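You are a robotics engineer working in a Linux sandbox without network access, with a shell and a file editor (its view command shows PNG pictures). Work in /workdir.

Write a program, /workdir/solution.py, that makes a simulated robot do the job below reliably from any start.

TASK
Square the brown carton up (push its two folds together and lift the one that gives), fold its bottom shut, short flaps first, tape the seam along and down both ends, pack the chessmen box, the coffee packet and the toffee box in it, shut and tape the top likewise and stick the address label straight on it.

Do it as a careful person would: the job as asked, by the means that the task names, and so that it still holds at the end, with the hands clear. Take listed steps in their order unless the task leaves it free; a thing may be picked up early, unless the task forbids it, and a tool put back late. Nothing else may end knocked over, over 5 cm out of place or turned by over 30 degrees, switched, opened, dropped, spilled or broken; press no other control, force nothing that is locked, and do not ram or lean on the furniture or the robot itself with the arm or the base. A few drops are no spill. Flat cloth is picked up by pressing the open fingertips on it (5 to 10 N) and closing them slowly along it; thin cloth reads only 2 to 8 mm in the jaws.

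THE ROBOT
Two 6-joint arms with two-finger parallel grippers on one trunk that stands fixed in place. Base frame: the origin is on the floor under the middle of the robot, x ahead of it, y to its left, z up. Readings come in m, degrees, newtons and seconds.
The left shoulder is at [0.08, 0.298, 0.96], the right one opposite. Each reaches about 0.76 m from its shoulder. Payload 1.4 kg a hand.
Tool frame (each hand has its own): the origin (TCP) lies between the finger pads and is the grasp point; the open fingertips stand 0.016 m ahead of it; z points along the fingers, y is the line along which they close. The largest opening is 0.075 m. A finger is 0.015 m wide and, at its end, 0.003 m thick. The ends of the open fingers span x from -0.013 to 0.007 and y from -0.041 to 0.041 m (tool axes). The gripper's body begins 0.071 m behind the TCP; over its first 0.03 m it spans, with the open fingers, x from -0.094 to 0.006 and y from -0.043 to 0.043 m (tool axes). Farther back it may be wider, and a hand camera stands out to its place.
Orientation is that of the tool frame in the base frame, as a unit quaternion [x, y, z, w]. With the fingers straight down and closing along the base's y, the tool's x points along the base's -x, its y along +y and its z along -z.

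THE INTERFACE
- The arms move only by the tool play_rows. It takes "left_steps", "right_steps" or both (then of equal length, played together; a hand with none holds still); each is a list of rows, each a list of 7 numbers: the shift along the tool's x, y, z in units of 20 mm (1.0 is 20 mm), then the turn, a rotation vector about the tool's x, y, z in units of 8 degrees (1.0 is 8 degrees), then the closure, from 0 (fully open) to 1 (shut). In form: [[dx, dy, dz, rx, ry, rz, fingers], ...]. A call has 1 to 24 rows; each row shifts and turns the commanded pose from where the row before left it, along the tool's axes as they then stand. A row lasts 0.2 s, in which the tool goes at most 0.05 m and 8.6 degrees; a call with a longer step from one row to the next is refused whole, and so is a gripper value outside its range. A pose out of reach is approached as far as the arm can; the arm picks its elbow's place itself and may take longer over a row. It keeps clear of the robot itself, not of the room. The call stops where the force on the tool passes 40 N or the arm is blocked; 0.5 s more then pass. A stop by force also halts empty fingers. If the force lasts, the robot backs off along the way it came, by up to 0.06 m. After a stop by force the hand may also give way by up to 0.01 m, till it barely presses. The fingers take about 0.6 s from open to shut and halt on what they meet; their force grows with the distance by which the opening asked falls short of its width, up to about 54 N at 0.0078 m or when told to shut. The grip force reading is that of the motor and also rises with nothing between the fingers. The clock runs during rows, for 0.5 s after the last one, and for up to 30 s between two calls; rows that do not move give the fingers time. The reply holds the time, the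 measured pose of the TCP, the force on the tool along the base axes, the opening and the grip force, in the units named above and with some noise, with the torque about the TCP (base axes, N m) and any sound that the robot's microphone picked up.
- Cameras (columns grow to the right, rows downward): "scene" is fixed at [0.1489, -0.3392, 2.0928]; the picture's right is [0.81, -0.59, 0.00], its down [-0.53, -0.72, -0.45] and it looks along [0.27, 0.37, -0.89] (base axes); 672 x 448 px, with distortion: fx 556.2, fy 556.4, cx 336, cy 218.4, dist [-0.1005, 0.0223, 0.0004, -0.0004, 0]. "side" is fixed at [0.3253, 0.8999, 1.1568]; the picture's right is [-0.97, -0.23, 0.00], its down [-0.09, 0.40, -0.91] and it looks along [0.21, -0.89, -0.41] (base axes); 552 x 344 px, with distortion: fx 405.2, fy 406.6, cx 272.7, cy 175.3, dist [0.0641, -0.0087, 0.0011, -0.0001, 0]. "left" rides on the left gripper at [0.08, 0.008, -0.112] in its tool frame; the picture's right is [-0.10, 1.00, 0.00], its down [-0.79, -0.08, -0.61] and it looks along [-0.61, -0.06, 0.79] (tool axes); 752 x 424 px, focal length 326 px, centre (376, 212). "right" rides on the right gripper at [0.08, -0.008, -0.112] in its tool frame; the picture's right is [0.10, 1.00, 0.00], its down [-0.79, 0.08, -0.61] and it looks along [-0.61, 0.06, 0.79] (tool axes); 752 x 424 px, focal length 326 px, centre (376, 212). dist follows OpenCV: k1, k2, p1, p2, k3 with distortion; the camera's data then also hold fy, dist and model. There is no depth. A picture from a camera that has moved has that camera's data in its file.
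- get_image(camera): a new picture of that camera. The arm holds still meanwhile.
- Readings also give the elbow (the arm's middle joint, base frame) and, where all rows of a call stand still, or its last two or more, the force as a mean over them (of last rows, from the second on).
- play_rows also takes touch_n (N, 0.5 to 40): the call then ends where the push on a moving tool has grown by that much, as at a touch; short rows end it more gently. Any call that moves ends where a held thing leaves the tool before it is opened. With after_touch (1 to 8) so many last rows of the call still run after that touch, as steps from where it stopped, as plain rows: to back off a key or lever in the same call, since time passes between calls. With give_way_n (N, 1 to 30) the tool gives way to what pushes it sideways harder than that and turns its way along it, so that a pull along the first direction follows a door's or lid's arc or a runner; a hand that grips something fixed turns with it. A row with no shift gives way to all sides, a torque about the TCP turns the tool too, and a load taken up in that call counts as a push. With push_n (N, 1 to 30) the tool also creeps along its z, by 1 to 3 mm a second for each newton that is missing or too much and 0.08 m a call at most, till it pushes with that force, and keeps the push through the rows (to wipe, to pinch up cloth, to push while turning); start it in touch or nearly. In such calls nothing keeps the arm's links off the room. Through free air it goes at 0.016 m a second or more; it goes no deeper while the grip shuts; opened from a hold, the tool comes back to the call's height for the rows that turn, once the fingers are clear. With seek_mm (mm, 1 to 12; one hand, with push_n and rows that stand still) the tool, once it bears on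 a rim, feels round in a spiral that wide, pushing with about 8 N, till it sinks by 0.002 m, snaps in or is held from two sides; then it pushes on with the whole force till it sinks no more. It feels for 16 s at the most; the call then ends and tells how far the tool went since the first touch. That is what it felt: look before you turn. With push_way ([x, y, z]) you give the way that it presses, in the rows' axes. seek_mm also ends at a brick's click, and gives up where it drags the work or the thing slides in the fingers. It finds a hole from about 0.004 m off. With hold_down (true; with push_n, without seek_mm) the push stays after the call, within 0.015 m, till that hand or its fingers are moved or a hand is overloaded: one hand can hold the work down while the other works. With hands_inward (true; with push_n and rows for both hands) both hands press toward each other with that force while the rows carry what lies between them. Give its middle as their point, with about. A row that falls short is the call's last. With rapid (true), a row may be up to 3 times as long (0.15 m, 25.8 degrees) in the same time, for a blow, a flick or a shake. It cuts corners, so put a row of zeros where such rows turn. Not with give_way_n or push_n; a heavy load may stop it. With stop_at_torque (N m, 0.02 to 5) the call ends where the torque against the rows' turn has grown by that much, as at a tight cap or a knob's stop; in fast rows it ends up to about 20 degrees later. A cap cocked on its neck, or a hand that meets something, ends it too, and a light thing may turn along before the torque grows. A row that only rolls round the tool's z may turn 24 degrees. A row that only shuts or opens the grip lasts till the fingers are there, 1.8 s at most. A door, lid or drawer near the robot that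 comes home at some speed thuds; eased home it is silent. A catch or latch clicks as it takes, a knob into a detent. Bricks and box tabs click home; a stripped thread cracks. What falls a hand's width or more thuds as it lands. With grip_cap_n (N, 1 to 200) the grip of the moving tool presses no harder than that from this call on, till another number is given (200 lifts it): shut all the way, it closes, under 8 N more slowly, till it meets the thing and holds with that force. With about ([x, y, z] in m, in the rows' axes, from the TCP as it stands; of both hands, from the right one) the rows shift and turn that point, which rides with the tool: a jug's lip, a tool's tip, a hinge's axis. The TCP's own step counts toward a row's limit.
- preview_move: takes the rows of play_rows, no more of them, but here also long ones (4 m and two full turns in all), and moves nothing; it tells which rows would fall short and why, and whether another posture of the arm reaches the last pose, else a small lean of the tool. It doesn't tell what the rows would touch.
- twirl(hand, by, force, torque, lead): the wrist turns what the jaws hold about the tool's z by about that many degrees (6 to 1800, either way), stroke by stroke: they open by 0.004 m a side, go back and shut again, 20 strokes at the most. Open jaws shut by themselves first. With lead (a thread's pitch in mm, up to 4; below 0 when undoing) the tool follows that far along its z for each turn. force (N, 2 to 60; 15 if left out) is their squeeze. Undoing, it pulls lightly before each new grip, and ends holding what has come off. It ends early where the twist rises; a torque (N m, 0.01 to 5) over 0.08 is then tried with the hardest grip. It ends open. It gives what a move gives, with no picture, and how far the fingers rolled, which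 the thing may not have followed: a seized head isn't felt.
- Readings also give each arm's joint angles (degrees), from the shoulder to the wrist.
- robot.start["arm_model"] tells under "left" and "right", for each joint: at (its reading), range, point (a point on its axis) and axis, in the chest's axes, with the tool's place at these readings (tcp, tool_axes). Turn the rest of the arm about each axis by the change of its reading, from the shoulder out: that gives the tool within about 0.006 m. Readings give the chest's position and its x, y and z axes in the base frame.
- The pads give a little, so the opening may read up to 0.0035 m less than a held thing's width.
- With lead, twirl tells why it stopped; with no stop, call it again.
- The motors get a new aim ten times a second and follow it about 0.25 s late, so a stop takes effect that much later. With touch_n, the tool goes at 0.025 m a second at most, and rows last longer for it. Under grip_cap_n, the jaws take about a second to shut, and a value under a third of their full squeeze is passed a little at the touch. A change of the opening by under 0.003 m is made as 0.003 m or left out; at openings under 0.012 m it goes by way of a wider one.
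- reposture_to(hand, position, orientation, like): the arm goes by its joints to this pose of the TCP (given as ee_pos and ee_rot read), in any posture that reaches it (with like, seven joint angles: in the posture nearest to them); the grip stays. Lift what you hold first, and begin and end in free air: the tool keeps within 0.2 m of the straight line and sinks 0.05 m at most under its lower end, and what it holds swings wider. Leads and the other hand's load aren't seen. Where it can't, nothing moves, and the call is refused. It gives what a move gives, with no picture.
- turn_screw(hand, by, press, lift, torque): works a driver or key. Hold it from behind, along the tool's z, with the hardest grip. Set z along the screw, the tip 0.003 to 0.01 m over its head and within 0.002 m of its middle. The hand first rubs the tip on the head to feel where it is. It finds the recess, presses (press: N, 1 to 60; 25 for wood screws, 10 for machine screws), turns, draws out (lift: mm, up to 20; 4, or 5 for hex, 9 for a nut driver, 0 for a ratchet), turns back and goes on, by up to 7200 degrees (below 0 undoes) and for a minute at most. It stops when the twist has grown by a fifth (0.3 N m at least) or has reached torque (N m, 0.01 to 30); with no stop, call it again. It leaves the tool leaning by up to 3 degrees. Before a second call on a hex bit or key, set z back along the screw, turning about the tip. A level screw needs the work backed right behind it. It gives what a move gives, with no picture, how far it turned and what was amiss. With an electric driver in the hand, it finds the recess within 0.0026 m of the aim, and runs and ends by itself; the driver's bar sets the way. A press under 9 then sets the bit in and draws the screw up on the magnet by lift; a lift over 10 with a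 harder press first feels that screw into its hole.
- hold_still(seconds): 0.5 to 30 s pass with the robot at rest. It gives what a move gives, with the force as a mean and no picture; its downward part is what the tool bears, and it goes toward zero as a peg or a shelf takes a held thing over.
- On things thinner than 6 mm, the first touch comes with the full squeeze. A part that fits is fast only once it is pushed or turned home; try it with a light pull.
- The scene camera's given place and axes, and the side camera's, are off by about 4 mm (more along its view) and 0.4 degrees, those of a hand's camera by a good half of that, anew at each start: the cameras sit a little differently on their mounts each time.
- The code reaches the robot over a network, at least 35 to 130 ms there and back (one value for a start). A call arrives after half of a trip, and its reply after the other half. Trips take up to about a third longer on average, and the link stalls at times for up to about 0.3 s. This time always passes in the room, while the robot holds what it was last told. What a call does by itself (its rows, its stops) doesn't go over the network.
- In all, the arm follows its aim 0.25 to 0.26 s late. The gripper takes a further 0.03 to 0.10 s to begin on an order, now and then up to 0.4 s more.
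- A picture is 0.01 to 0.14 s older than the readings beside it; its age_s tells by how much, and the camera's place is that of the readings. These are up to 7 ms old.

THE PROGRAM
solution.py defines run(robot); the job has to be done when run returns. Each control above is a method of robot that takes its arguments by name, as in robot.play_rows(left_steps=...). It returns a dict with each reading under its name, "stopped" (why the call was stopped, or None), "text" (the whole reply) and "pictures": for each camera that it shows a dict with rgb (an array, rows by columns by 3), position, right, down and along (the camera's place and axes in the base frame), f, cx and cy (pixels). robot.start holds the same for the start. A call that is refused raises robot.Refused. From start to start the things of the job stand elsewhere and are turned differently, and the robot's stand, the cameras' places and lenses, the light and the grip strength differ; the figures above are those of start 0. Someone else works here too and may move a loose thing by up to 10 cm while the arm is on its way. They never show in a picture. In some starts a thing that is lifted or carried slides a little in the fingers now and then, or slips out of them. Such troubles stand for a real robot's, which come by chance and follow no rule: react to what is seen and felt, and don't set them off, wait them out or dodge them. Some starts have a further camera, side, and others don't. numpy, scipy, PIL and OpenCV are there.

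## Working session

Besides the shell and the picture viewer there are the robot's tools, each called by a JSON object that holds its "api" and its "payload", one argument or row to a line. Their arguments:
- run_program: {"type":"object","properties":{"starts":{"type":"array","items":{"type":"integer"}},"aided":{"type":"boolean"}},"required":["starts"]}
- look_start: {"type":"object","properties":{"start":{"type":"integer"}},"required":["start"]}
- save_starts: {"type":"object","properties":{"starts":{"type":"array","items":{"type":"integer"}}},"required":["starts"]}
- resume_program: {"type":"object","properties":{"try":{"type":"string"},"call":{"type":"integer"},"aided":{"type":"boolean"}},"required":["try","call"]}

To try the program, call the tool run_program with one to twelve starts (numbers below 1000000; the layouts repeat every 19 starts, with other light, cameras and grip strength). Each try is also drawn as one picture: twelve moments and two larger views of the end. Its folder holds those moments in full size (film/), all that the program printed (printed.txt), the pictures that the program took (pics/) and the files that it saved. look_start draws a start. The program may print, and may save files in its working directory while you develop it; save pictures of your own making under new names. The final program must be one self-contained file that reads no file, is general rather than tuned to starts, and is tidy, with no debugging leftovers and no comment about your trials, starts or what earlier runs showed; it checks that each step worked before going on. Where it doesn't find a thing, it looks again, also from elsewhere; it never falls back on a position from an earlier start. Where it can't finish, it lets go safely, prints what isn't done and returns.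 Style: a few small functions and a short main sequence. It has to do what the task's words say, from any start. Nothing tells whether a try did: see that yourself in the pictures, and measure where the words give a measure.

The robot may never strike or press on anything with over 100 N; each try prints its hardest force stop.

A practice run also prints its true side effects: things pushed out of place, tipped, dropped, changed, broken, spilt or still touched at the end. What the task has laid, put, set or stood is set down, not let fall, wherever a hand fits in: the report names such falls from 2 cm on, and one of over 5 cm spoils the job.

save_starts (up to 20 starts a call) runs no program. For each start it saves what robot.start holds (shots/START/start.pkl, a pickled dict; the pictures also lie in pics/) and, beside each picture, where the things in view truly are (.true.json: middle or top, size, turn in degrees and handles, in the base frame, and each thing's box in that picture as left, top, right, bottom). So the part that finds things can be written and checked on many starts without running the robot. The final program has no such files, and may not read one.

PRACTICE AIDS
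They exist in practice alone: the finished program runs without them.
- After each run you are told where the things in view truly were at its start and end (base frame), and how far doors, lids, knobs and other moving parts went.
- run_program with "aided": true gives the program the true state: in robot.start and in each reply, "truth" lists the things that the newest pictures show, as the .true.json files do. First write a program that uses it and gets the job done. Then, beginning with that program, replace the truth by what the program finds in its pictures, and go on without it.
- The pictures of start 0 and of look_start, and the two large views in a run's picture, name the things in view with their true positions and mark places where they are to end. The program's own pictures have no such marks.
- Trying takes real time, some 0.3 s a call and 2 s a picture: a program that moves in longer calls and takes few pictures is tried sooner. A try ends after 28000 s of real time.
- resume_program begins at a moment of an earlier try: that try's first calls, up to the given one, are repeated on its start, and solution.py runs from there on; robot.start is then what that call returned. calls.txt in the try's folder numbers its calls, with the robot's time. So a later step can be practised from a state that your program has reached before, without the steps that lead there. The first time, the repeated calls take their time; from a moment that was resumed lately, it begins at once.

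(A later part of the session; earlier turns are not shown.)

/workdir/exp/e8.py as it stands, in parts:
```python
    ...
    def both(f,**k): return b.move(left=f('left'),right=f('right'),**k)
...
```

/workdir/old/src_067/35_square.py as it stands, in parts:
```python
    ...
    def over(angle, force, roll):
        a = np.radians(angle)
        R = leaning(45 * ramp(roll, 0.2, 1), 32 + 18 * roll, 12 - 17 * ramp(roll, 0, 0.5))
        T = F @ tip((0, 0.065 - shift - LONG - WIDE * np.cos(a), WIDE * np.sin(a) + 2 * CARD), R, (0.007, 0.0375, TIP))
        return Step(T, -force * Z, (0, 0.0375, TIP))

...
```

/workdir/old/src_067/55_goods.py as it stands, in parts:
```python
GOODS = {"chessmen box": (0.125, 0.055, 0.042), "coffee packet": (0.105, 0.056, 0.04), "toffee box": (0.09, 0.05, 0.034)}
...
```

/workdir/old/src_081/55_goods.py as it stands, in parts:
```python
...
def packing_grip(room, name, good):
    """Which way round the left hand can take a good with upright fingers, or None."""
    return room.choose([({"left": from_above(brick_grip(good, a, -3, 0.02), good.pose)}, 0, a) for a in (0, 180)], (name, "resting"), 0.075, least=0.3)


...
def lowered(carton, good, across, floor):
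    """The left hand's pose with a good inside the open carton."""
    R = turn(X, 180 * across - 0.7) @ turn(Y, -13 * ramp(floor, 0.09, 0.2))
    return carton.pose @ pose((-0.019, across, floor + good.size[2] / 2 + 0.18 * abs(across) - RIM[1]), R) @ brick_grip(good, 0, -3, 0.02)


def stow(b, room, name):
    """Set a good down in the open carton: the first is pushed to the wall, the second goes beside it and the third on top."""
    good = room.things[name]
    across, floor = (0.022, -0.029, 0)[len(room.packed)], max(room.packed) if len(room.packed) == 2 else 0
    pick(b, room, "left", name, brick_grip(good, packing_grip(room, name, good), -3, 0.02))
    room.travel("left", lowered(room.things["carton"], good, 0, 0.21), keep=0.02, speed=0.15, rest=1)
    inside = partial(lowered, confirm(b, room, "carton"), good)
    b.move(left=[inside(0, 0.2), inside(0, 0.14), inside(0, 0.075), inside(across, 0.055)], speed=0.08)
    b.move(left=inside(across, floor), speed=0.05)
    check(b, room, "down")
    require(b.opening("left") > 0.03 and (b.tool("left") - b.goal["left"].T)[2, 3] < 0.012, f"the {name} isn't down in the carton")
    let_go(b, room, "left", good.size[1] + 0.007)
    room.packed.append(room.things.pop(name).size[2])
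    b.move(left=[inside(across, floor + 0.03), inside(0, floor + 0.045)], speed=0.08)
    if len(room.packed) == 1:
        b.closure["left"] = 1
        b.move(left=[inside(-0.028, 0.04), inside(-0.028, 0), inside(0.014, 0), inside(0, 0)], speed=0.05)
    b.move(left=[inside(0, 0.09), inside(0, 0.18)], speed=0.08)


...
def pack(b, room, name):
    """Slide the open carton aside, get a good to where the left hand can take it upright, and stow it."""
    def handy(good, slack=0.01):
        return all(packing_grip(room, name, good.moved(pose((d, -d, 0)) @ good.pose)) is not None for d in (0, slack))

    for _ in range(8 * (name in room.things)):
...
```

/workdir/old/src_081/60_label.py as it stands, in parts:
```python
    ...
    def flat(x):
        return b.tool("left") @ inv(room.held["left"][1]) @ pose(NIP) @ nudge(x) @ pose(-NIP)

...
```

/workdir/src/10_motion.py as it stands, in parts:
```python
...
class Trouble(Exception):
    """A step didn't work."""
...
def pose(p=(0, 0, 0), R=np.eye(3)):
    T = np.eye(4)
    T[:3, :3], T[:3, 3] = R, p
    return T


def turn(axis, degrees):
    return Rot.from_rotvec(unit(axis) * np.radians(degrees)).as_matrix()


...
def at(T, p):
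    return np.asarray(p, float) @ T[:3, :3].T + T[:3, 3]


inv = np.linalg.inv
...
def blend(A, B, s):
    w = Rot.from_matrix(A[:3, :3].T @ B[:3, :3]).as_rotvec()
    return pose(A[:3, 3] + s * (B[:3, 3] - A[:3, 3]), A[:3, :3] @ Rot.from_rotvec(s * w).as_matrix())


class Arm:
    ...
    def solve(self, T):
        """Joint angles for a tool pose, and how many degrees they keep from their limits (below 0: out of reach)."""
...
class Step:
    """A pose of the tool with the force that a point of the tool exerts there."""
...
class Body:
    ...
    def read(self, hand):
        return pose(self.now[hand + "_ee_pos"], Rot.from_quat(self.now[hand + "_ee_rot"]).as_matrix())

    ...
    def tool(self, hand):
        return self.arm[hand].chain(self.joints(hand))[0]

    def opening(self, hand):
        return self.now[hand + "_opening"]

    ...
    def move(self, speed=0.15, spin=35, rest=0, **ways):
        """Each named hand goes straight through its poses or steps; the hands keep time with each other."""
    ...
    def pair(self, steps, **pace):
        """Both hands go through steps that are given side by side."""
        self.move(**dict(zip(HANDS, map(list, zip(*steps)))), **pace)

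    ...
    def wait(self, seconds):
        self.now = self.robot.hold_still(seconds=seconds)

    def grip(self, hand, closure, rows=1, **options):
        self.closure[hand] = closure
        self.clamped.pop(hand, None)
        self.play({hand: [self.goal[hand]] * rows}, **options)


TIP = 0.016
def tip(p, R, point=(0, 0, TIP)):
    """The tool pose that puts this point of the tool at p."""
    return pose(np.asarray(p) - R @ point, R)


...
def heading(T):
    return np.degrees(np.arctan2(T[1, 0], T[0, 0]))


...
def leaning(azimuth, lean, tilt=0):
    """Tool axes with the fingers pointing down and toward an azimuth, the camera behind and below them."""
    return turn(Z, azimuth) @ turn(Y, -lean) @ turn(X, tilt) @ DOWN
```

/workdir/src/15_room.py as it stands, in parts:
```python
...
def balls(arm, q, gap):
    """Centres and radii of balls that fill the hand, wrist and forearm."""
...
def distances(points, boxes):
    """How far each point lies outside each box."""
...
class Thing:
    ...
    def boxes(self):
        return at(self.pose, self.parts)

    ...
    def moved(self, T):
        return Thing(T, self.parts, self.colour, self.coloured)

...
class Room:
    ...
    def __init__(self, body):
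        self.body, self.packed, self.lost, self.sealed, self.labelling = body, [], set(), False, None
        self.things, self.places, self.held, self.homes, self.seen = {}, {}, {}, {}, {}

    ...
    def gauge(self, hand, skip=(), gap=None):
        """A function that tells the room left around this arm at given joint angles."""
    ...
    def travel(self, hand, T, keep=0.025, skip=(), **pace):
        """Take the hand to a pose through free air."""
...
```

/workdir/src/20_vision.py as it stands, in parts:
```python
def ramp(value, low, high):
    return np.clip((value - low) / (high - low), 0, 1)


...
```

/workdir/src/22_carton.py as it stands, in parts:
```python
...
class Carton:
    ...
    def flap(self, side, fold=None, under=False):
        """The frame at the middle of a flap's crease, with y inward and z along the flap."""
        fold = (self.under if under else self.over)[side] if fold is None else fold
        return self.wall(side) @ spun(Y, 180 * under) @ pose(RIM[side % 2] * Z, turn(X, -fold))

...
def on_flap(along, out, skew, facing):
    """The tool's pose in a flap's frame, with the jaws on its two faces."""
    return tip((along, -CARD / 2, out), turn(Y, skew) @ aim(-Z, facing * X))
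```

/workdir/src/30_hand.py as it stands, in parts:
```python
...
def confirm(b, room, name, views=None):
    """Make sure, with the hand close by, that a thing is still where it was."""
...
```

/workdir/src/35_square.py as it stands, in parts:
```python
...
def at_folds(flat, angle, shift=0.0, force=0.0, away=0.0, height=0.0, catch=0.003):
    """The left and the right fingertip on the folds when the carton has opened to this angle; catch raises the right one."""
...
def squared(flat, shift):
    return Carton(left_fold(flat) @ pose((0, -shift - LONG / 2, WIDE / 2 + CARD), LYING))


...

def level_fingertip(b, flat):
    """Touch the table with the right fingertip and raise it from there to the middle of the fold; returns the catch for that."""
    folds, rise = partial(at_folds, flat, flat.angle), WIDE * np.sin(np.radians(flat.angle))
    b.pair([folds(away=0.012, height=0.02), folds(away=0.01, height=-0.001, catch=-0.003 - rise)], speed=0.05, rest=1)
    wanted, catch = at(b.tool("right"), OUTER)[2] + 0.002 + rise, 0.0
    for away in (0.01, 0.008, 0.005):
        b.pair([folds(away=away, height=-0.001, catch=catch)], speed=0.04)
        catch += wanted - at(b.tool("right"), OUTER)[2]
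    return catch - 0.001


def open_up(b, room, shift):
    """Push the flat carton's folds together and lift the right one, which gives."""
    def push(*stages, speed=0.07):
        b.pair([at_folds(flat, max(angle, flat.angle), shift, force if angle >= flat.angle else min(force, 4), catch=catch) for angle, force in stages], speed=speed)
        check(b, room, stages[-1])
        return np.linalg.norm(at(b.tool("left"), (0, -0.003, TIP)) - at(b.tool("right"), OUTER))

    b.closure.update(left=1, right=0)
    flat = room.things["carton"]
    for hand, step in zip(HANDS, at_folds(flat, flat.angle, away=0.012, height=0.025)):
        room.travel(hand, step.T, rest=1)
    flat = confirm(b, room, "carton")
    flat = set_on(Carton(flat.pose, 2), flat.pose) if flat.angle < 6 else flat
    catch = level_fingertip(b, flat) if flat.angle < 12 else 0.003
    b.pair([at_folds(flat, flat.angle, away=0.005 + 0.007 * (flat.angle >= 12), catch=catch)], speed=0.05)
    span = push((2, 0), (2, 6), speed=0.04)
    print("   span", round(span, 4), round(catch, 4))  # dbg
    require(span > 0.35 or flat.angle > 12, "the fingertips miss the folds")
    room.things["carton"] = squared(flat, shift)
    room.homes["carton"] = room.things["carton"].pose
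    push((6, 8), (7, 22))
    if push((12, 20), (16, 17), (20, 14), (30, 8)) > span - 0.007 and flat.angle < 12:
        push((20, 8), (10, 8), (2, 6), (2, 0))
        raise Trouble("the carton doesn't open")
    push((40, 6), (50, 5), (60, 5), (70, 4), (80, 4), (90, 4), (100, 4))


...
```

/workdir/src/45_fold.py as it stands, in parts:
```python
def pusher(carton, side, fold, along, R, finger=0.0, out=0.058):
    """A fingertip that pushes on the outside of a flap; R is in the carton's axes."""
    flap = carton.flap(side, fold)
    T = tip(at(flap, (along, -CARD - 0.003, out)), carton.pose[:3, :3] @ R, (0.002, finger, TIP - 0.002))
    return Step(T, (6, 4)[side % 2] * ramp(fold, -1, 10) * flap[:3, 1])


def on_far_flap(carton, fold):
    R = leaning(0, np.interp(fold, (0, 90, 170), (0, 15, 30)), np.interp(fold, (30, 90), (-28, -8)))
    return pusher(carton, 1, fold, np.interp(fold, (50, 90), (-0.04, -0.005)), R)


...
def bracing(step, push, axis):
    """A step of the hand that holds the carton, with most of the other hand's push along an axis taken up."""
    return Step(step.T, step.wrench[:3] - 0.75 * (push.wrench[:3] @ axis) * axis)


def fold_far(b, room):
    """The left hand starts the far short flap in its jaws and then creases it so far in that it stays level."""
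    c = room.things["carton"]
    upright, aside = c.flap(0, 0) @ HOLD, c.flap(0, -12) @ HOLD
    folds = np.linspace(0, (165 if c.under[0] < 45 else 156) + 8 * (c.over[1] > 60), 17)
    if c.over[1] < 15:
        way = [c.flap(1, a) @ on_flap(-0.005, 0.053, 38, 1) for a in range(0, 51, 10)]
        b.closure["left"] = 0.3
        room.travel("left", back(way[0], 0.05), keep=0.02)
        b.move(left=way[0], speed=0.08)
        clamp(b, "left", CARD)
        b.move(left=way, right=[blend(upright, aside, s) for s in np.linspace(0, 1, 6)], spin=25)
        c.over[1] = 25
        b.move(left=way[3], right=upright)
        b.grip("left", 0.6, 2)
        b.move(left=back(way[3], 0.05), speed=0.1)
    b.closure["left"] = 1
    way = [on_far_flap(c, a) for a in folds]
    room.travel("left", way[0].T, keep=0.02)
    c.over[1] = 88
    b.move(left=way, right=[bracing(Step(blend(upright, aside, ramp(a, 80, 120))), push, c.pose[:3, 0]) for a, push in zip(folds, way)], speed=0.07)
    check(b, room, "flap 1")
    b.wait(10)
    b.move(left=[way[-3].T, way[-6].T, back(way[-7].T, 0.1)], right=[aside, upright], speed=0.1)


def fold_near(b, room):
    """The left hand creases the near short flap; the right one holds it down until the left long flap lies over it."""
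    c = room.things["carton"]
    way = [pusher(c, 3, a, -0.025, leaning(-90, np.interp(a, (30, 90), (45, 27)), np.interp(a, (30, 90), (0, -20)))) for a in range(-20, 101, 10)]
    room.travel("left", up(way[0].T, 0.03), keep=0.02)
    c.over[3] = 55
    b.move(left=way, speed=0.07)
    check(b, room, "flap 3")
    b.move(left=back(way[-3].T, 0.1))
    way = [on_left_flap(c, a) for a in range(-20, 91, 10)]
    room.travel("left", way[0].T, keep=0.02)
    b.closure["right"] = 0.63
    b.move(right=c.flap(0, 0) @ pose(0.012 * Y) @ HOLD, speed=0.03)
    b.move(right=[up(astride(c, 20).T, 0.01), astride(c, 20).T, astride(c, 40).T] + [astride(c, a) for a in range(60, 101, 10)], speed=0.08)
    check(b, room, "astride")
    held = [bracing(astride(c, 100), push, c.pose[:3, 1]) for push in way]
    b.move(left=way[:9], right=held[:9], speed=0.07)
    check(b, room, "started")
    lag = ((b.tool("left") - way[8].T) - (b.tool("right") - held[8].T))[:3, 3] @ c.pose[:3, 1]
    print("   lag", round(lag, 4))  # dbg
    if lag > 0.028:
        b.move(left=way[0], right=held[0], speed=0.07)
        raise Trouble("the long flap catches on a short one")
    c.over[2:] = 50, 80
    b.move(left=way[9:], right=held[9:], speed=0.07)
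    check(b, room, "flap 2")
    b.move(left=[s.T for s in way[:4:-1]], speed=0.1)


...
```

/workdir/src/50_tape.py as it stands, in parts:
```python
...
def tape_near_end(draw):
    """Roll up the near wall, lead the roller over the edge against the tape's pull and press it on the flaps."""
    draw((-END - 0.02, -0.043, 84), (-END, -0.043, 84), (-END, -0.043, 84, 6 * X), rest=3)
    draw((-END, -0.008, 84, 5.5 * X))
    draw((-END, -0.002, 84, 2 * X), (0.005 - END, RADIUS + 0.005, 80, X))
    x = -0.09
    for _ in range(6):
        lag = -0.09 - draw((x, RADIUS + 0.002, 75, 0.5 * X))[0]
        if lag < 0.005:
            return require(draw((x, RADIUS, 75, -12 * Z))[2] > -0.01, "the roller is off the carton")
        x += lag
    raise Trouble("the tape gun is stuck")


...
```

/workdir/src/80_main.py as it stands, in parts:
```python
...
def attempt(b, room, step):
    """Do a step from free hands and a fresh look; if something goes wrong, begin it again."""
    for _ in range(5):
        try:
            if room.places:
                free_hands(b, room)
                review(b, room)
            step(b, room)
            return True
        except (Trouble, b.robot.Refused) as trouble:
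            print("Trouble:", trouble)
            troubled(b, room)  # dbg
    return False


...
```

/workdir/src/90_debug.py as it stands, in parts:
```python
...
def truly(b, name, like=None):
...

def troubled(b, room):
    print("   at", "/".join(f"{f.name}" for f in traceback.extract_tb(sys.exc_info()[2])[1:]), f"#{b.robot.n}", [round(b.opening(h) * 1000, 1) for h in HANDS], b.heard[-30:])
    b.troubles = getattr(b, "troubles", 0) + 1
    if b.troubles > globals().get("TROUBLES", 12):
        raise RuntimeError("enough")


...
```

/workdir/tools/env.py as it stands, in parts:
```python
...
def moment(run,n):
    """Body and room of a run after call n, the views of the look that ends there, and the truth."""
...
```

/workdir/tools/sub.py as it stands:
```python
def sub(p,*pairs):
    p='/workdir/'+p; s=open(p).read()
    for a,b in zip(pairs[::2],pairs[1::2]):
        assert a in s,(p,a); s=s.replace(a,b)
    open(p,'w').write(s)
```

```bash
cd /workdir; cat src/27_look.py | sed -n 1,135p; cat src/25_gun.py | tail -18
```

```text
def viewpoint(target, azimuth, slant, distance, roll=0):
    """The tool's pose from which its camera sees the target beyond the fingertips."""
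    return back(pose(target, leaning(azimuth, slant) @ turn(Z, roll)), distance) @ inv(pose((0.08, 0, -0.112), aim((-0.36, 0, 0.93), X)))


REST = {"left": viewpoint((0.44, 0.15, 0.8), -60, 52, 0.46, 15), "right": viewpoint((0.44, 0.15, 0.8), 72, 58, 0.6, -20)}


def rest(b, room, *hands):
    for hand in hands:
        if not np.allclose(b.goal[hand].T, REST[hand], atol=1e-4):
            room.travel(hand, REST[hand], rest=1)
        if b.closure[hand]:
            b.grip(hand, 0, 2)


def look(b):
    return [View(b, camera) for camera in b.mount]


def look_around(b, room, hand, target, count):
    """Pictures of a place by one hand, from postures that differ as much as they can."""
    arm, clearance, rng = b.arm[hand], room.gauge(hand, gap=0.075), np.random.default_rng(1)
    postures, views = [], []
    for azimuth, slant, roll, distance in rng.uniform((-180, 5, -180, 0.3), (180, 50, 180, 0.45), (1500, 4)):
        q, margin = arm.solve(viewpoint(target, azimuth, slant, distance, roll))
        if margin > 10 and abs(q[4] - 90) < 60 and clearance(q) > 0.05:
            postures.append(q)
    visited = [np.mean(postures, axis=0)] if postures else []
    for _ in postures[:count]:
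        visited.append(max(postures, key=lambda q: np.linalg.norm((q - visited) / np.std(postures, axis=0).clip(1), axis=1).min()))
        room.travel(hand, arm.chain(visited[-1])[0], keep=0.04, rest=1)
        views.append(View(b, hand))
    return views


def calibrate(b, views, *things):
    """Find the joints' offsets and the arms' and cameras' true seats from pictures of flat things, and with them those things."""
    cameras = list(b.mount)
    seats = [[0.002, 0.002, 0.003] + [0.25] * 3 if c in HANDS else [0.004, 0.004, 0.008] + [0.4] * 3 for c in cameras]
    spread = np.ravel([[0.6, 0.5, 0.5, 2.5, 2.5, 2.5], [0.01, 0.004, 0.004, 0.35, 0.35, 0.01]] * 2 + seats + [thing.spread()[:6] for thing in things])

    def placed(x):
        return [thing.moved(thing.pose @ nudge(d)) for thing, d in zip(things, x.reshape(-1, 6)[-len(things):])]

    def model(x):
        x = x.reshape(-1, 6)
        b.arm["left"].adjust(*x[:2])
        b.arm["right"].adjust(*x[2:4])
        b.mount = dict(zip(cameras, x[4:]))
        return [at(eye, boxes) for boxes, eye in product([thing.boxes() for thing in placed(x)], [inv(view.eye()) for view in views])]

    x, met = fit(views * len(things), [v.score(thing.colour) for thing in things for v in views], model, spread, (0.05, 0.04, 0.025, 0.015, 0.008, 0.005, 0.003, 0.003))
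    for view in views:
        view.place()
    b.goal = {h: Step(b.tool(h)) for h in HANDS}
    print("calibrated", round(met, 2), *np.round(x.reshape(-1, 6)[:4] * ([[1] * 6, [1e3] * 3 + [1] * 3] * 2), 1))  # dbg
    require(met > 0.6, "the pictures don't agree")
    return placed(x)


def find_table(views):
    places = cells((0, 0.7), (-0.8, 1), TABLE)
    grey = np.ma.masked_invalid(fuse(views, [v.score("grey") for v in views], places))
    near = (grey[4:] - grey[:-4])[:90, 80:290].mean(1).argmax() + 2
    rise = (grey[:, 4:] - grey[:, :-4])[near + 5:].mean(0)
    right, left = places[0, [rise[:95].argmax() + 2, rise[280:].argmin() + 282], 1]
    return Thing(np.eye(4), block((places[near, 0, 0], 1), (right, left), (0.5, TABLE)))


def cloud(views):
    """Points of printed detail that two hand cameras' pictures agree on."""
    marks, points = [], []
    for view in views:
        mask = view.cover([block((0.5, 1), (-0.2, 0.55), (TABLE, 1.02))]) & ~view.hidden
        keys, looks = cv2.SIFT_create(700, contrastThreshold=0.02).detectAndCompute(np.uint8(np.clip(170 * view.rgb.mean(2), 0, 255)), np.uint8(mask))
        if view.camera in HANDS and len(keys) > 1:
            marks.append((view.pose[:3, 3], np.c_[(cv2.KeyPoint_convert(keys) - view.centre) / view.focal, np.ones(len(keys))] @ view.pose[:3, :3].T, looks))
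    for (p, rays_p, looks_p), (q, rays_q, looks_q) in combinations(marks, 2):
        for first, second in cv2.BFMatcher().knnMatch(looks_p, looks_q, 2):
            if first.distance < 0.8 * second.distance:
                u, v = unit(rays_p[first.queryIdx]), unit(rays_q[first.trainIdx])
                s, t = np.linalg.lstsq(np.c_[u, -v], q - p, rcond=None)[0]
                if u @ v < 0.98 and np.linalg.norm(p + s * u - q - t * v) < 0.003:
                    points.append(p + s * u)
    return np.reshape(points, (-1, 3))


def find_leaflet(views):
    points = cloud(views)
    points = points[distances(points, np.array([block((0.5, 1.1), (-0.25, 0.6), (TABLE + 0.05, 1.02))]))[:, 0] < 0]
    require(len(points) > 10, "the leaflet isn't found")
    planes = [(np.abs((points - p) @ turn(Z, yaw) @ turn(Y, 28) @ X) < 0.005, yaw) for p in points[::1 + len(points) // 100] for yaw in range(-25, 26)]
    on, yaw = max(planes, key=lambda plane: plane[0].sum())
    x, y, z = (points[on] @ turn(Z, yaw)).T
    right, left = np.sort(y)[[1, -2]]
    foot = turn(Z, yaw) @ (np.median(x - (z - TABLE) * np.tan(np.radians(28))), (right + left) / 2, TABLE)
    half = max(0.215, 0.39 - (left - right) / 2)
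    return Thing(pose(foot, turn(Z, yaw)), block((0, 0.03), (-half, half), (0, 0.3)) @ turn(Y, -28))


def refine(views, scores, thing, spread):
    """The share of a thing's outline that is met once it is fitted to the pictures, and the fitted thing."""
    def model(x):
        boxes = thing.varied(x).boxes()[:thing.coloured]
        return [view.local(boxes) for view in views]

    x, met = fit(views, scores, model, spread, (0.02, 0.012, 0.006, 0.004))
    return met, thing.varied(x)


def locate(room, name, views, guesses, roam=0.14):
    """Bring a thing's pose up to date if these pictures show it within so far of one of the guesses, the likeliest first."""
    def rated(guess, rank):
        met, thing = refine(views, scores, guess, guess.spread())
        free = distances(np.array([[*thing.pose[:2, 3], TABLE + 0.004]]), solids).min() > 0
        return free * met - 0.03 * min(rank, 2) - 0.1 * (min(effort(thing.pose, g.pose) for g in guesses) > 0.1), thing

    others = [thing for other, thing in room.things.items() if other not in (name, "table", "leaflet", *room.lost) and (name, other) != ("label", "feeder")]
    middle, colour = guesses[0].pose[:3, 3], guesses[0].colour
    scores = [v.score(colour, [box for t in others if v.local(t.pose[:3, 3])[2] < v.local(middle)[2] or {t.colour, colour} == {"brown", "wood"} for box in t.boxes()]) for v in views]
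    low, high = room.things["table"].parts[0, [0, 7], :2]
    area = np.c_[np.maximum(middle[:2] - roam, low + 0.04), np.minimum(middle[:2] + roam, high - 0.04)]
    taken = solids = np.concatenate([thing.solid() for thing in (*others, room.things["leaflet"])])
    yaws = range(-90, 90, 9) if name in GOODS else range(-180, 180, 8) if name in room.lost - {"label"} else range(-54, 55, 6)
    found = [rated(guess, rank) for rank, guess in enumerate(guesses)]
    for rank, guess in [*enumerate(guesses)] * 2:
        if max(met for met, _ in found) < 0.7:
            guess = search(views, scores, guess, area, yaws, taken)
            found.append(rated(guess, rank))
            taken = np.r_[taken, [guess.pose[:3, 3] + (CUBE - 0.5) * (0.03, 0.03, 0.3)]] if rank == len(guesses) - 1 else taken
    met, thing = max(found, key=lambda f: f[0])
    report(room, name, thing, met, len(found))  # dbg
    nose = -turn(np.cross(way, Z), slope) @ way
    return tip(roller, aim(np.cross(Z, way), nose), ROLLER)


def gun_grip(lean, facing=1):
    """The tool's pose in the gun's frame, with its camera toward the nose or (facing -1) away from it."""
    return tip((0.055 if facing > 0 else 0.005 + 0.001 * lean, 0, -0.019), turn(Y, -lean) @ aim(-Z, facing * X))


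def brick(size, colour):
    return Thing(pose((0, 0, TABLE + size[2] / 2)), (CUBE - 0.5) * size, colour)


GOODS = {"chessmen box": brick((0.125, 0.055, 0.042), "wood"), "coffee packet": brick((0.105, 0.056, 0.04), "red"), "toffee box": brick((0.09, 0.05, 0.034), "blue")}
LYING = aim(-X, -Y)
MODELS = {"carton": Carton(pose((0, 0, TABLE + 0.0063), LYING), 2), "gun": Thing(pose((0, 0, TABLE + 0.029)), GUN, "warm", 6),
          "label": Thing(pose((0, 0, TABLE + 0.075)), block((-0.057, 0.057), (-0.038, 0.038), (0, 0.0003)), "white"), **GOODS}
FEEDER = block((-0.033, 0.085), (-0.06, 0.06), (-0.075, -0.001))
```

```bash
cd /workdir; cat src/70_places.py; sed -n 136,184p src/27_look.py; cat > /tmp/a.py <<'E'
exec(open('/workdir/tools/env.py').read())
for run,n in (('081_start68',244),('081_start70',236),('081_start57',188),('081_start57',488),('081_start62',254),('081_start66',342),('081_start75',186)):
    b,room,V,T=moment(run,n); c=room.things['carton']
    g=room.gauge('left',('carton',),0.003); out=[]
    for a in (50,60,65,70):
        q,m=b.arm['left'].solve(c.flap(1,a)@on_flap(-0.005,0.053,38,1)); cen,rad=balls(b.arm['left'],q,0.003)
        D=distances(cen,c.boxes()[[2,8,11]])-rad[:,None]
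        out.append(f"{a}: m{m:.0f} j5={q[4]:.0f} room{g(q)*1000:.0f} flaps{(D.min(0)*1000).round().astype(int)}")
    print(run,c.pose[:2,3].round(2),*out)
    out=[]
    for a,al in ((0,-.04),(0,-.053),(30,-.053),(45,-.053),(60,-.037),(50,-.04),(70,-.0225)):
        R=leaning(0,np.interp(a,(0,90,170),(0,15,30)),np.interp(a,(30,90),(-28,-8)))
        q,m=b.arm['left'].solve(pusher(c,1,a,al,R).T); cen,rad=balls(b.arm['left'],q,0.0)
        D=distances(cen,c.boxes()[[2,8,11]])-rad[:,None]
        out.append(f"{a},{al}: m{m:.0f} r{g(q)*1000:.0f} f{(D.min()*1000).round().astype(int)}")
    print('   ',*out)
E
python3 /tmp/a.py
```

```text
def reserve(room, name, ideal, spans, poses, skip, yaws=(0,), overhang=0.05):
    """Choose a place near the ideal one where this footprint has room and the hands reach these poses(place)."""
    ways = poses(np.eye(4))
    places = [pose(ideal[:3, 3]) @ T @ pose(R=ideal[:3, :3]) for T in grid(range(-5, 11), range(-7, 14), yaws)]
    options = [({h: T @ w for h, w in ways.items()}, 1.5 * effort(T, ideal), footprint(T, *spans)) for T in places]
    room.places[name] = require(room.choose(options, skip, 0.075, lambda place: room.spare(place, skip, overhang) > 0.01), f"there is no {name} place")
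    print("place", name, room.places[name].pose[:2, 3], round(heading(room.places[name].pose)), room.ease)  # dbg
    return room.places[name].pose


def working_poses(T):
    ways = dict(left=[], right=[at_ends(set_on(Carton(T), T).pose, away=0.025)[1].T])
    for c in (set_on(Carton(T), T), set_on(Carton(T, under=SHUT), T)):
        ways["left"] += [on_far_flap(c, 0).T, on_left_flap(c, -20).T, roller(c, TAPING, -END - 0.025, -0.02, 84).T, roller(c, TAPING, -0.1, RADIUS, 72).T, roller(c, TAPING, END + 0.04, -0.04, 55).T,
                         roller(c, TAPING, END + 0.012, RADIUS, 45).T]
        ways["right"] += [astride(c, 100).T, holder(c, -0.02), *sidestep(c)]
    return ways


def lying_poses(T):
    lying = set_on(Carton(T), T @ spun(X, 90))
    left, right = at_ends(lying.pose, away=0.025)
    return dict(left=[left.T], right=[right.T, *scoop(lying.renamed(turn(Z, -90) @ LYING))])


def packing_poses(T):
    c = set_on(Carton(T, under=SHUT), T)
    return dict(left=[lowered(c, GOODS["chessmen box"], *p) for p in ((0, 0.21), (0, 0.14), (0.022, 0), (-0.029, 0))], right=[c.flap(0) @ HOLD])


def plan_places(b, room):
    """Decide where the carton is squared, shut, laid on its side and packed."""
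    loose = ("carton", "gun", *(name for name in GOODS if grips_on(room, name)))
    work = reserve(room, "work", pose((0.4, 0.13, 0), turn(Z, 48)), [((-0.12, 0.12), (-0.085, 0.085)), ((-0.175, 0.175), (-0.03, 0.03))], working_poses, loose, (0, -4))
    reserve(room, "lying", pose(work[:3, 3] + (0.04, -0.02, -TABLE), turn(Z, 103)), [((-0.14, 0.14), (-0.07, 0.13))], lying_poses, loose, (-6, 0, 6, 12), 0.1)
    reserve(room, "packing", pose((-0.02, 0.13, -TABLE)) @ work, [((-0.12, 0.12), (-0.085, 0.085))], packing_poses, loose, overhang=0.07)
    T, shift, room.places["flat"] = squaring_place(room, loose)
    print("flat", T[:2, 3], round(heading(T) + 90), shift, T is room.things["carton"].pose, room.ease)  # dbg


def make_room(b, room):
    """Clear the carton's places, and move goods from where it would later stand in the way of the hands."""
    def aside(ways, good, margin=0.025, least=3):
        later = room.besides(**{"carton": set_on(Carton(np.eye(4), under=SHUT), room.places["packing"].pose), name: good})
        return min(between(good, place.solid()) for place in room.places.values()) > margin and len(ways(later, name)) >= least

    park_gun(b, room)
    for name in unpacked(room):
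        if aside(grips_on, room.things[name], 0.005, 2):
            continue
        if grips_on(room, name):
            require(shift(b, room, name, ANYWHERE, partial(aside, grips_on)) or aside(grips_on, room.things[name], 0, 0), f"there is no place for the {name}")
        elif not aside(touches_on, room.things[name], 0.005, 2):
            fetch(b, room, name, partial(aside, touches_on))
    if met > 0.48:
        room.things[name] = room.seen[name] = thing
        room.lost.discard(name)
        if name == "label":
            room.things["feeder"] = Thing(thing.pose, FEEDER)
    return met > 0.48


def find(b, room, name, *guesses):
    """Look for a thing where it was or may be now; failing that, look for it everywhere, also from elsewhere with the free hands."""
    guesses, views = list(guesses) or [room.things[name]], look(b)
    if not locate(room, name, views, guesses):
        room.lost.add(name)
        if not locate(room, name, views, guesses, roam=1):
            for hand in HANDS:
                if b.closure[hand] < 1 and not b.goal[hand].wrench.any():
                    views += look_around(b, room, hand, guesses[0].pose[:3, 3], 2)
                    rest(b, room, hand)
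            require(locate(room, name, views + look(b), guesses, roam=1), f"the {name} isn't found")
    return room.things[name]


def postures(room):
    """How the carton may be by now: as intended, as last seen, or with its walls or long flaps sprung back."""
    c, seen = room.things["carton"], room.seen["carton"]
    sprung = [Carton(c.pose, c.angle, c.under, c.over * (0.55, 1, 0.55, 1))] * bool(c.over[2] > 70 and not room.sealed)
    return [c] + [seen] * (seen is not c) + sprung + [c.varied(change * np.eye(11)[6]) for change in (-25, -50, -70) if seen.angle < 78 and c.angle + change > 0]


def survey(b, room):
    """Calibrate the arms and find everything on the table."""
    room.things = {"unseen": Thing(np.eye(4), [block((0.1, 1), (-0.7, 0.9), (0.5, 0.82)), block((0.57, 1), (-0.2, 0.55), (0.5, 1.02))])}
    rest(b, room, *sorted(HANDS, key=lambda h: -b.tool(h)[2, 3]))
    views = look(b)
    carton = search(views, [v.score("brown") for v in views], MODELS["carton"], ((0.15, 0.75), (-0.4, 0.6)), range(-60, 61, 6))
    for hand, side in zip(HANDS, (0.5, -0.22)):
        for target, count in ((carton.pose[:3, 3], 7), ((0.38, side, TABLE), 2)):
            views += look_around(b, room, hand, target, count) + [View(b, "scene")]
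        rest(b, room, hand)
    room.seen["carton"], = calibrate(b, views, carton)
    room.things = dict(room.seen, table=find_table(views), leaflet=find_leaflet(views))
    for name in ("gun", "label", *GOODS):
        guess = MODELS[name].moved(pose(carton.pose[:3, 3] * (1, 1, 0)) @ MODELS[name].pose)
        if not locate(room, name, views, [guess], roam=1):
            find(b, room, name, guess)
    for hand in HANDS:
        views += look_around(b, room, hand, room.things["label"].pose[:3, 3], 3)
        rest(b, room, hand)
    room.things["carton"], room.things["label"] = calibrate(b, views, room.things["carton"], room.things["label"])
081_start68 [0.46 0.09] 50: m58 j5=116 room31 flaps[43  7 50] 60: m52 j5=124 room34 flaps[40  0 17] 65: m50 j5=128 room34 flaps[ 40 -13  -2] 70: m46 j5=131 room34 flaps[ 40 -29 -18]
    0,-0.04: m8 r75 f32 0,-0.053: m-2 r67 f19 30,-0.053: m25 r40 f18 45,-0.053: m21 r23 f18 60,-0.037: m20 r24 f34 50,-0.04: m22 r30 f31 70,-0.0225: m21 r30 f39
081_start70 [0.41 0.15] 50: m42 j5=117 room28 flaps[42  7 48] 60: m36 j5=126 room31 flaps[39  0 16] 65: m33 j5=130 room32 flaps[ 39 -13  -3] 70: m31 j5=133 room33 flaps[ 40 -29 -21]
    0,-0.04: m30 r77 f32 0,-0.053: m30 r69 f19 30,-0.053: m38 r40 f18 45,-0.053: m35 r24 f18 60,-0.037: m33 r24 f34 50,-0.04: m35 r30 f31 70,-0.0225: m33 r30 f39
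081_start57 [0.4  0.12] 50: m42 j5=122 room24 flaps[42  8 49] 60: m36 j5=131 room29 flaps[38  0 16] 65: m34 j5=135 room32 flaps[ 38 -12  -3] 70: m31 j5=139 room33 flaps[ 38 -28 -20]
    0,-0.04: m36 r75 f31 0,-0.053: m35 r67 f19 30,-0.053: m42 r39 f18 45,-0.053: m38 r22 f18 60,-0.037: m36 r23 f34 50,-0.04: m38 r29 f31 70,-0.0225: m36 r28 f39
081_start57 [0.4  0.12] 50: m35 j5=124 room8 flaps[34 12 48] 60: m32 j5=133 room13 flaps[29 -2 16] 65: m31 j5=137 room16 flaps[29 -9 -3] 70: m28 j5=141 room20 flaps[ 29 -18 -20]
    0,-0.04: m51 r68 f30 0,-0.053: m50 r61 f17 30,-0.053: m55 r30 f15 45,-0.053: m53 r12 f15 60,-0.037: m51 r12 f31 50,-0.04: m53 r18 f28 70,-0.0225: m51 r18 f40
081_start62 [0.41 0.14] 50: m41 j5=118 room28 flaps[42  9 48] 60: m35 j5=127 room31 flaps[39 -1 16] 65: m32 j5=131 room31 flaps[ 39 -12  -3] 70: m30 j5=134 room32 flaps[ 39 -26 -21]
    0,-0.04: m32 r74 f32 0,-0.053: m31 r67 f19 30,-0.053: m39 r38 f18 45,-0.053: m36 r20 f18 60,-0.037: m34 r21 f34 50,-0.04: m36 r27 f31 70,-0.0225: m34 r27 f41
081_start66 [0.41 0.11] 50: m45 j5=123 room23 flaps[42  7 50] 60: m39 j5=132 room28 flaps[39  0 17] 65: m37 j5=136 room31 flaps[ 39 -13  -2] 70: m34 j5=140 room34 flaps[ 39 -29 -19]
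    0,-0.04: m37 r76 f31 0,-0.053: m36 r68 f18 30,-0.053: m43 r39 f18 45,-0.053: m39 r22 f18 60,-0.037: m37 r23 f34 50,-0.04: m39 r28 f31 70,-0.0225: m36 r29 f39
081_start75 [0.4  0.11] 50: m44 j5=124 room27 flaps[45  6 49] 60: m39 j5=133 room31 flaps[42 -1 17] 65: m36 j5=137 room34 flaps[ 42 -13  -2] 70: m34 j5=141 room35 flaps[ 42 -31 -19]
    0,-0.04: m36 r77 f32 0,-0.053: m35 r69 f20 30,-0.053: m42 r41 f19 45,-0.053: m38 r24 f19 60,-0.037: m36 r25 f35 50,-0.04: m38 r30 f32 70,-0.0225: m35 r30 f38
```

```bash
cd /workdir; cat > /tmp/e.py <<'E'
exec(open('/workdir/tools/sub.py').read())
sub('src/45_fold.py',
'''np.interp(fold, (50, 90), (-0.04, -0.005)), R)''','''np.interp(fold, (32, 52, 90), (-0.053, -0.04, -0.005)), R)''',
'''    folds = np.linspace(0, (165 if c.under[0] < 45 else 156) + 8 * (c.over[1] > 60), 17)
    if c.over[1] < 15:
        way = [c.flap(1, a) @ on_flap(-0.005, 0.053, 38, 1) for a in range(0, 51, 10)]''',
'''    folds = np.linspace(8, (165 if c.under[0] < 45 else 156) + 8 * (c.over[1] > 60), 17)
    if c.over[1] < 25:
        way = [c.flap(1, a) @ on_flap(-0.005, 0.053, 38, 1) for a in np.linspace(c.over[1], 57, 6)]''',
'''        c.over[1] = 25
        b.move(left=way[3], right=upright)''','''        b.wait(4)
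        c.over[1] = 30
        b.move(left=way[3], right=upright)''',
'''    b.move(left=way, right=[bracing(Step(blend(upright, aside, ramp(a, 80, 120))), push, c.pose[:3, 0]) for a, push in zip(folds, way)], speed=0.07)
    check(b, room, "flap 1")
    b.wait(10)''',
'''    held = [bracing(Step(blend(upright, aside, ramp(a, 80, 120))), push, c.pose[:3, 0]) for a, push in zip(folds, way)]
    for part in (slice(9), slice(9, None)):
        b.move(left=way[part], right=held[part], speed=0.07)
        check(b, room, "flap 1")
        if (b.lag("left") - b.lag("right")) @ c.pose[:3, 0] > 0.02:
            c.over[1] = 16
            b.move(left=way[0].T, right=upright, speed=0.07)
            raise Trouble("the far short flap jams")
    b.wait(10)''',
'''    lag = ((b.tool("left") - way[8].T) - (b.tool("right") - held[8].T))[:3, 3] @ c.pose[:3, 1]
    print("   lag", round(lag, 4))  # dbg
    if lag > 0.028:''','''    if (b.lag("left") - b.lag("right")) @ c.pose[:3, 1] > 0.028:''')
sub('src/70_places.py','on_far_flap(c, 0).T','on_far_flap(c, 8).T')
sub('src/10_motion.py','''    def opening(self, hand):''','''    def lag(self, hand):
        return (self.tool(hand) - self.goal[hand].T)[:3, 3]

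    def opening(self, hand):''')
sub('src/15_room.py','''        self.body, self.packed, self.lost, self.sealed, self.labelling = body, [], set(), False, None''',
'''        self.body, self.packed, self.lost, self.sealed, self.labelling, self.fold_height = body, [], set(), False, None, 0.0013''')
sub('src/35_square.py','''def level_fingertip(b, flat):
    """Touch the table with the right fingertip and raise it from there to the middle of the fold; returns the catch for that."""''',
'''def level_fingertip(b, flat, height):
    """Touch the table with the right fingertip and raise it to this height on the fold; returns the catch for that."""''',
'''OUTER)[2] + 0.002 + rise, 0.0''','''OUTER)[2] + height + rise, 0.0''',
'''level_fingertip(b, flat) if''','''level_fingertip(b, flat, room.fold_height) if''',
'''    room.things["carton"] = squared(flat, shift)
    room.homes["carton"] = room.things["carton"].pose
    push((6, 8), (7, 22))
    if push((12, 20), (16, 17), (20, 14), (30, 8)) > span - 0.007 and flat.angle < 12:
        push((20, 8), (10, 8), (2, 6), (2, 0))
''','''    if push((6, 8), (7, 22)) < span - 0.06 and flat.angle < 12:
        room.fold_height -= 0.0012
        b.pair([at_folds(flat, flat.angle, height=0.05)])
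        raise Trouble("a fingertip slips off its fold")
    room.things["carton"] = squared(flat, shift)
    room.homes["carton"] = room.things["carton"].pose
    if push((12, 20), (16, 17), (20, 14), (30, 8)) > span - 0.007 and flat.angle < 12:
        room.fold_height += 0.0009
        push((20, 8), (10, 8), (2, 6), (2, 0))
''')
sub('src/55_goods.py','''def stow(b, room, name):
    """Set a good down in the open carton: the first is pushed to the wall, the second goes beside it and the third on top."""
    good = room.things[name]
    across, floor = (0.022, -0.029, 0)[len(room.packed)], max(room.packed) if len(room.packed) == 2 else 0
''','''def push_to_wall(b, room):
    """Push the first good in the carton to the long wall with the tips of the shut fingers."""
    def inside(across, floor, tilt=0):
        T = lowered(room.things["carton"], room.packed[0], across, floor)
        return tip(at(T, TIP * Z), turn(room.things["carton"].pose[:3, 0], tilt) @ T[:3, :3])

    b.grip("left", 1, 4, grip_cap_n=200)
    room.travel("left", inside(0, 0.2), keep=0.02, rest=1)
    confirm(b, room, "carton")
    b.move(left=[inside(0, 0.19), inside(0, 0.14), inside(0, 0.075), inside(-0.028, 0.05)], speed=0.08)
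    b.move(left=[inside(-0.028, 0), inside(-0.008, 0, 10), inside(0.012, 0, 12)], speed=0.04)
    check(b, room, "pushed")
    b.move(left=[inside(-0.004, 0, 5), inside(0, 0.09), inside(0, 0.18)], speed=0.08)


def stow(b, room, name):
    """Set a good down in the open carton: the second goes beside the first and the third on top of both."""
    good, count = room.things[name], len(room.packed)
    across, floor = (0.022, -0.029, 0)[count], max(below.size[2] for below in room.packed) if count == 2 else 0
    if count == 1:
        push_to_wall(b, room)
''','''(b.tool("left") - b.goal["left"].T)[2, 3] < 0.012''','''b.lag("left")[2] < 0.012''',
'''    room.packed.append(room.things.pop(name).size[2])
    b.move(left=[inside(across, floor + 0.03), inside(0, floor + 0.045)], speed=0.08)
    if len(room.packed) == 1:
        b.closure["left"] = 1
        b.move(left=[inside(-0.028, 0.04), inside(-0.028, 0), inside(0.014, 0), inside(0, 0)], speed=0.05)
    b.move(left=[inside(0, 0.09), inside(0, 0.18)], speed=0.08)
''','''    room.packed.append(room.things.pop(name))
    b.move(left=[inside(across, floor + 0.03), inside(0, floor + 0.045), inside(0, 0.09), inside(0, 0.18)], speed=0.08)
    check(b, room, "stowed")
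''','''    def handy(good, slack=0.01):
        return all(packing_grip(room, name, good.moved(pose((d, -d, 0)) @ good.pose)) is not None for d in (0, slack))
''','''    def handy(good, slack=0.01):
        return all(packing_grip(room, name, good.moved(pose((x, y, 0)) @ good.pose)) is not None for x, y in set(product((slack, -slack), repeat=2)))
''')
sub('src/80_main.py','for _ in range(5):','for _ in range(6):')
sub('src/90_debug.py','''def troubled(b, room):''','''_check = check


def check(b, room, tag):
    _check(b, room, tag)
    if tag in ("pushed", "stowed") and room.packed and not hasattr(b, "dry") and truly(b, "carton"):
        c = truly(b, "carton", room.things["carton"])
        print("    inside", *[f"{t['name'][:4]} {(at(inv(c.pose), t['centre']) * 1000).round().astype(int)} y{(t['yaw'] - heading(c.pose) + 90) % 180 - 90:.0f} t{t.get('tilt')}" for t in b.robot.truth if t["name"] in GOODS and t["name"] not in room.things])


def troubled(b, room):''')
E
python3 /tmp/e.py; grep -n '"pushed"' src/*.py | cut -c1-120; tools/mk.sh; cat tools/dryall.sh; timeout 560 tools/dryall.sh 0,5,11 14,28,29 | tail -30
```

```text
src/55_goods.py:85:    check(b, room, "pushed")
src/60_label.py:72:    check(b, room, "pushed")
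src/90_debug.py:62:    if tag in ("pushed", "stowed") and room.packed and not hasattr(b, "dry") and truly(b, "carton"):
#!/bin/bash
cd /workdir; python3 tools/dry.py ${1:-16,0,1,2,3,4} $3 > /tmp/a.txt 2>&1 & python3 tools/dry.py ${2:-5,7,8,11,13,14} $3 > /tmp/b.txt 2>&1; wait; cat /tmp/a.txt /tmp/b.txt | grep -v "put left gun \[\(.*\)\] -> \[\1\]" | grep -v "span\|low way 0\|bring right 0\|label off\|arms=[89](address\|arms=2[01]\|put left gun\|hangs\|rows\|^ *[0-9]* shut and tape .*s arms=1[5-9](tape:[0-9a-z:/]*) *$" | sed 's/chessmen box/chess/; s/coffee packet/coffee/; s/toffee box/toffee/; s/place //; s/ \+/ /g; s/0\././g; s/\[ /[/g; s/put right/R/; s/put left/L/' | tr '\n' ';' | sed 's/#### layout/\n##/g'; echo

## 0;work [.39 .11] 48 (.95, .1);lying [.42 .14] 109 (1.0, .28);packing [.37 .24] 48 (.93, .0);flat [.42 .26] -2 .2 False (.8, .71); drag left right carton [.47 .23] -106 -> [.4 .26] -84; low way 2 (1.0, .2); low way 5 (1.0, .18); L chess [.65 -.04] -> [.5 .1] 40 (.92, .72); R coffee [.63 -.2 ] -> [.44 .06] 20 (.32, .65); 9 pack the coffe 2s room=5(r shift:40/pick:52) ; L toffee [.68 .18] -> [.54 .16] 40 (.44, .23);label right 50 [3. -.] [4. -.] -9.0; sight (.99, -.4); 12 stick the labe 1s room=-33(r address:174/take_label:110) ;
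## 5;work [.4 .13] 44 (.63, .04);lying [.43 .16] 109 (1.0, .28);packing [.38 .26] 44 (.97, .0);flat [.4 .22] 6 .16 False (.93, .71); R toffee [.53 -. ] -> [.52 -.24] 30 (.57, .6); drag left right carton [.3 .22] -113 -> [.4 .22] -84; 2 lay the carton 9s ; R chess [.56 -.13] -> [.4 .04] 160 (1.0, .2); R coffee [.32 -.34] -> [.34 .04] 0 (1.0, .24); R toffee [.52 -.24] -> [.38 .04] 20 (.66, .2); drag left right carton [.4 .13] 44 -> [.42 .13] 10;label left 50 [3. 2.] [48. -.] 8.0; sight (1.0, -.5); 12 stick the labe 2s room=-37(l address:174/take_label:110) ;
## 11;work [.45 .09] 44 (.77, .33);lying [.46 .08] 109 (.99, .2);packing [.43 .22] 44 (.32, .0);flat [.44 .18] -2 .12 False (1.0, .6); drag left toffee [.75 .07] -11 -> [.73 .03] -11; drag left right carton [.52 .21] -90 -> [.44 .18] -92; 5 shut and tape 3s arms=16(tape_near_end:64/lead_roller:52) ; drag right chess [.78 -.11] -76 -> [.54 .01] -76; L chess [.54 .01] -> [.42 . ] -140 (.21, .22); 8 pack the chess 4s room=2(r fetch:63/drag:95) ; drag right coffee [.63 -.19] -90 -> [.61 -.19] -90; R coffee [.61 -.19] -> [.42 . ] 20 (.27, .61); 9 pack the coffe 2s room=4(r shift:40/pick:52) ; drag left toffee [.73 .03] -11 -> [.63 -.01] -11; L toffee [.63 -.01] -> [.52 .06] 40 (.46, .26);label right 50 [3. -.] [4. -.] -9.0; sight (1.0, -.3); 12 stick the labe 1s room=-33(r address:174/take_label:110) ;
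## 14;work [.4 .11] 48 (1.0, .09);lying [.45 .09] 115 (1.0, .16);packing [.38 .24] 48 (.66, .0);flat [.42 .12] -2 .08 False (1.0, .54); R chess [.47 -.15] -> [.48 -.16] 30 (1.0, .08); R toffee [.51 .02] -> [.6 -.24] 0 (.48, .24); drag left right carton [.34 .12] -104 -> [.42 .14] -92; 2 lay the carton 11s ; R chess [.48 -.16] -> [.42 -.06] 20 (1.0, .08); R coffee [.48 -.32] -> [.4 -.06] 40 (1.0, .17); R toffee [.6 -.24] -> [.36 -.02] 0 (.55, .25);push feeder right (1.0, .16); drag left right carton [.4 .11] 48 -> [.42 .13] 20;label left 60 [38. 2.] [48. -.] 7.0; sight (1.0, -.5); 12 stick the labe 2s room=-36(l address:174/take_label:110) ;
## 28;work [.41 .11] 48 (.98, .1);lying [.45 .09] 115 (1.0, .11);packing [.39 .24] 48 (1.0, .0);flat [.42 .12] -2 .08 False (1.0, .5); L chess [.4 .12] -> [.32 .44] 0 (.52, .2); R toffee [.57 .02] -> [.6 -.16] 60 (.41, .23); drag left right carton [.37 .11] -90 -> [.42 .12] -92; 2 lay the carton 9s ; R coffee [.46 -.29] -> [.32 -.06] -20 (1.0, .23); R toffee [.6 -.16] -> [.46 -.02] 60 (.47, .19); drag left right carton [.41 .11] 48 -> [.42 .13] 10;label right 70 [38. -1.] [25. -.] -9.0; sight (1.0, -.4); 12 stick the labe 2s room=-36(r address:174/take_label:110) ;
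## 29;work [.4 .15] 44 (.51, .13);lying [.4 .18] 103 (.98, .29);packing [.38 .28] 44 (1.0, .0);flat [.4 .28] 6 .2 False (.47, .68); L toffee [.6 -.03] -> [.64 . ] -30 (.38, .14); drag left right carton [.39 .22] -86 -> [.4 .28] -84; low way 6 (1.0, .22); low way 2 (1.0, .2); L chess [.61 .17] -> [.54 .14] -100 (.91, .38); R coffee [.34 -.22] -> [.3 . ] 80 (1.0, .24); L toffee [.64 . ] -> [.46 .1 ] 0 (.41, .26);label right 50 [38. -.] [4. -.] -9.0; sight (1.0, -.4); 12 stick the labe 1s room=-33(r address:174/take_label:110) ;
```

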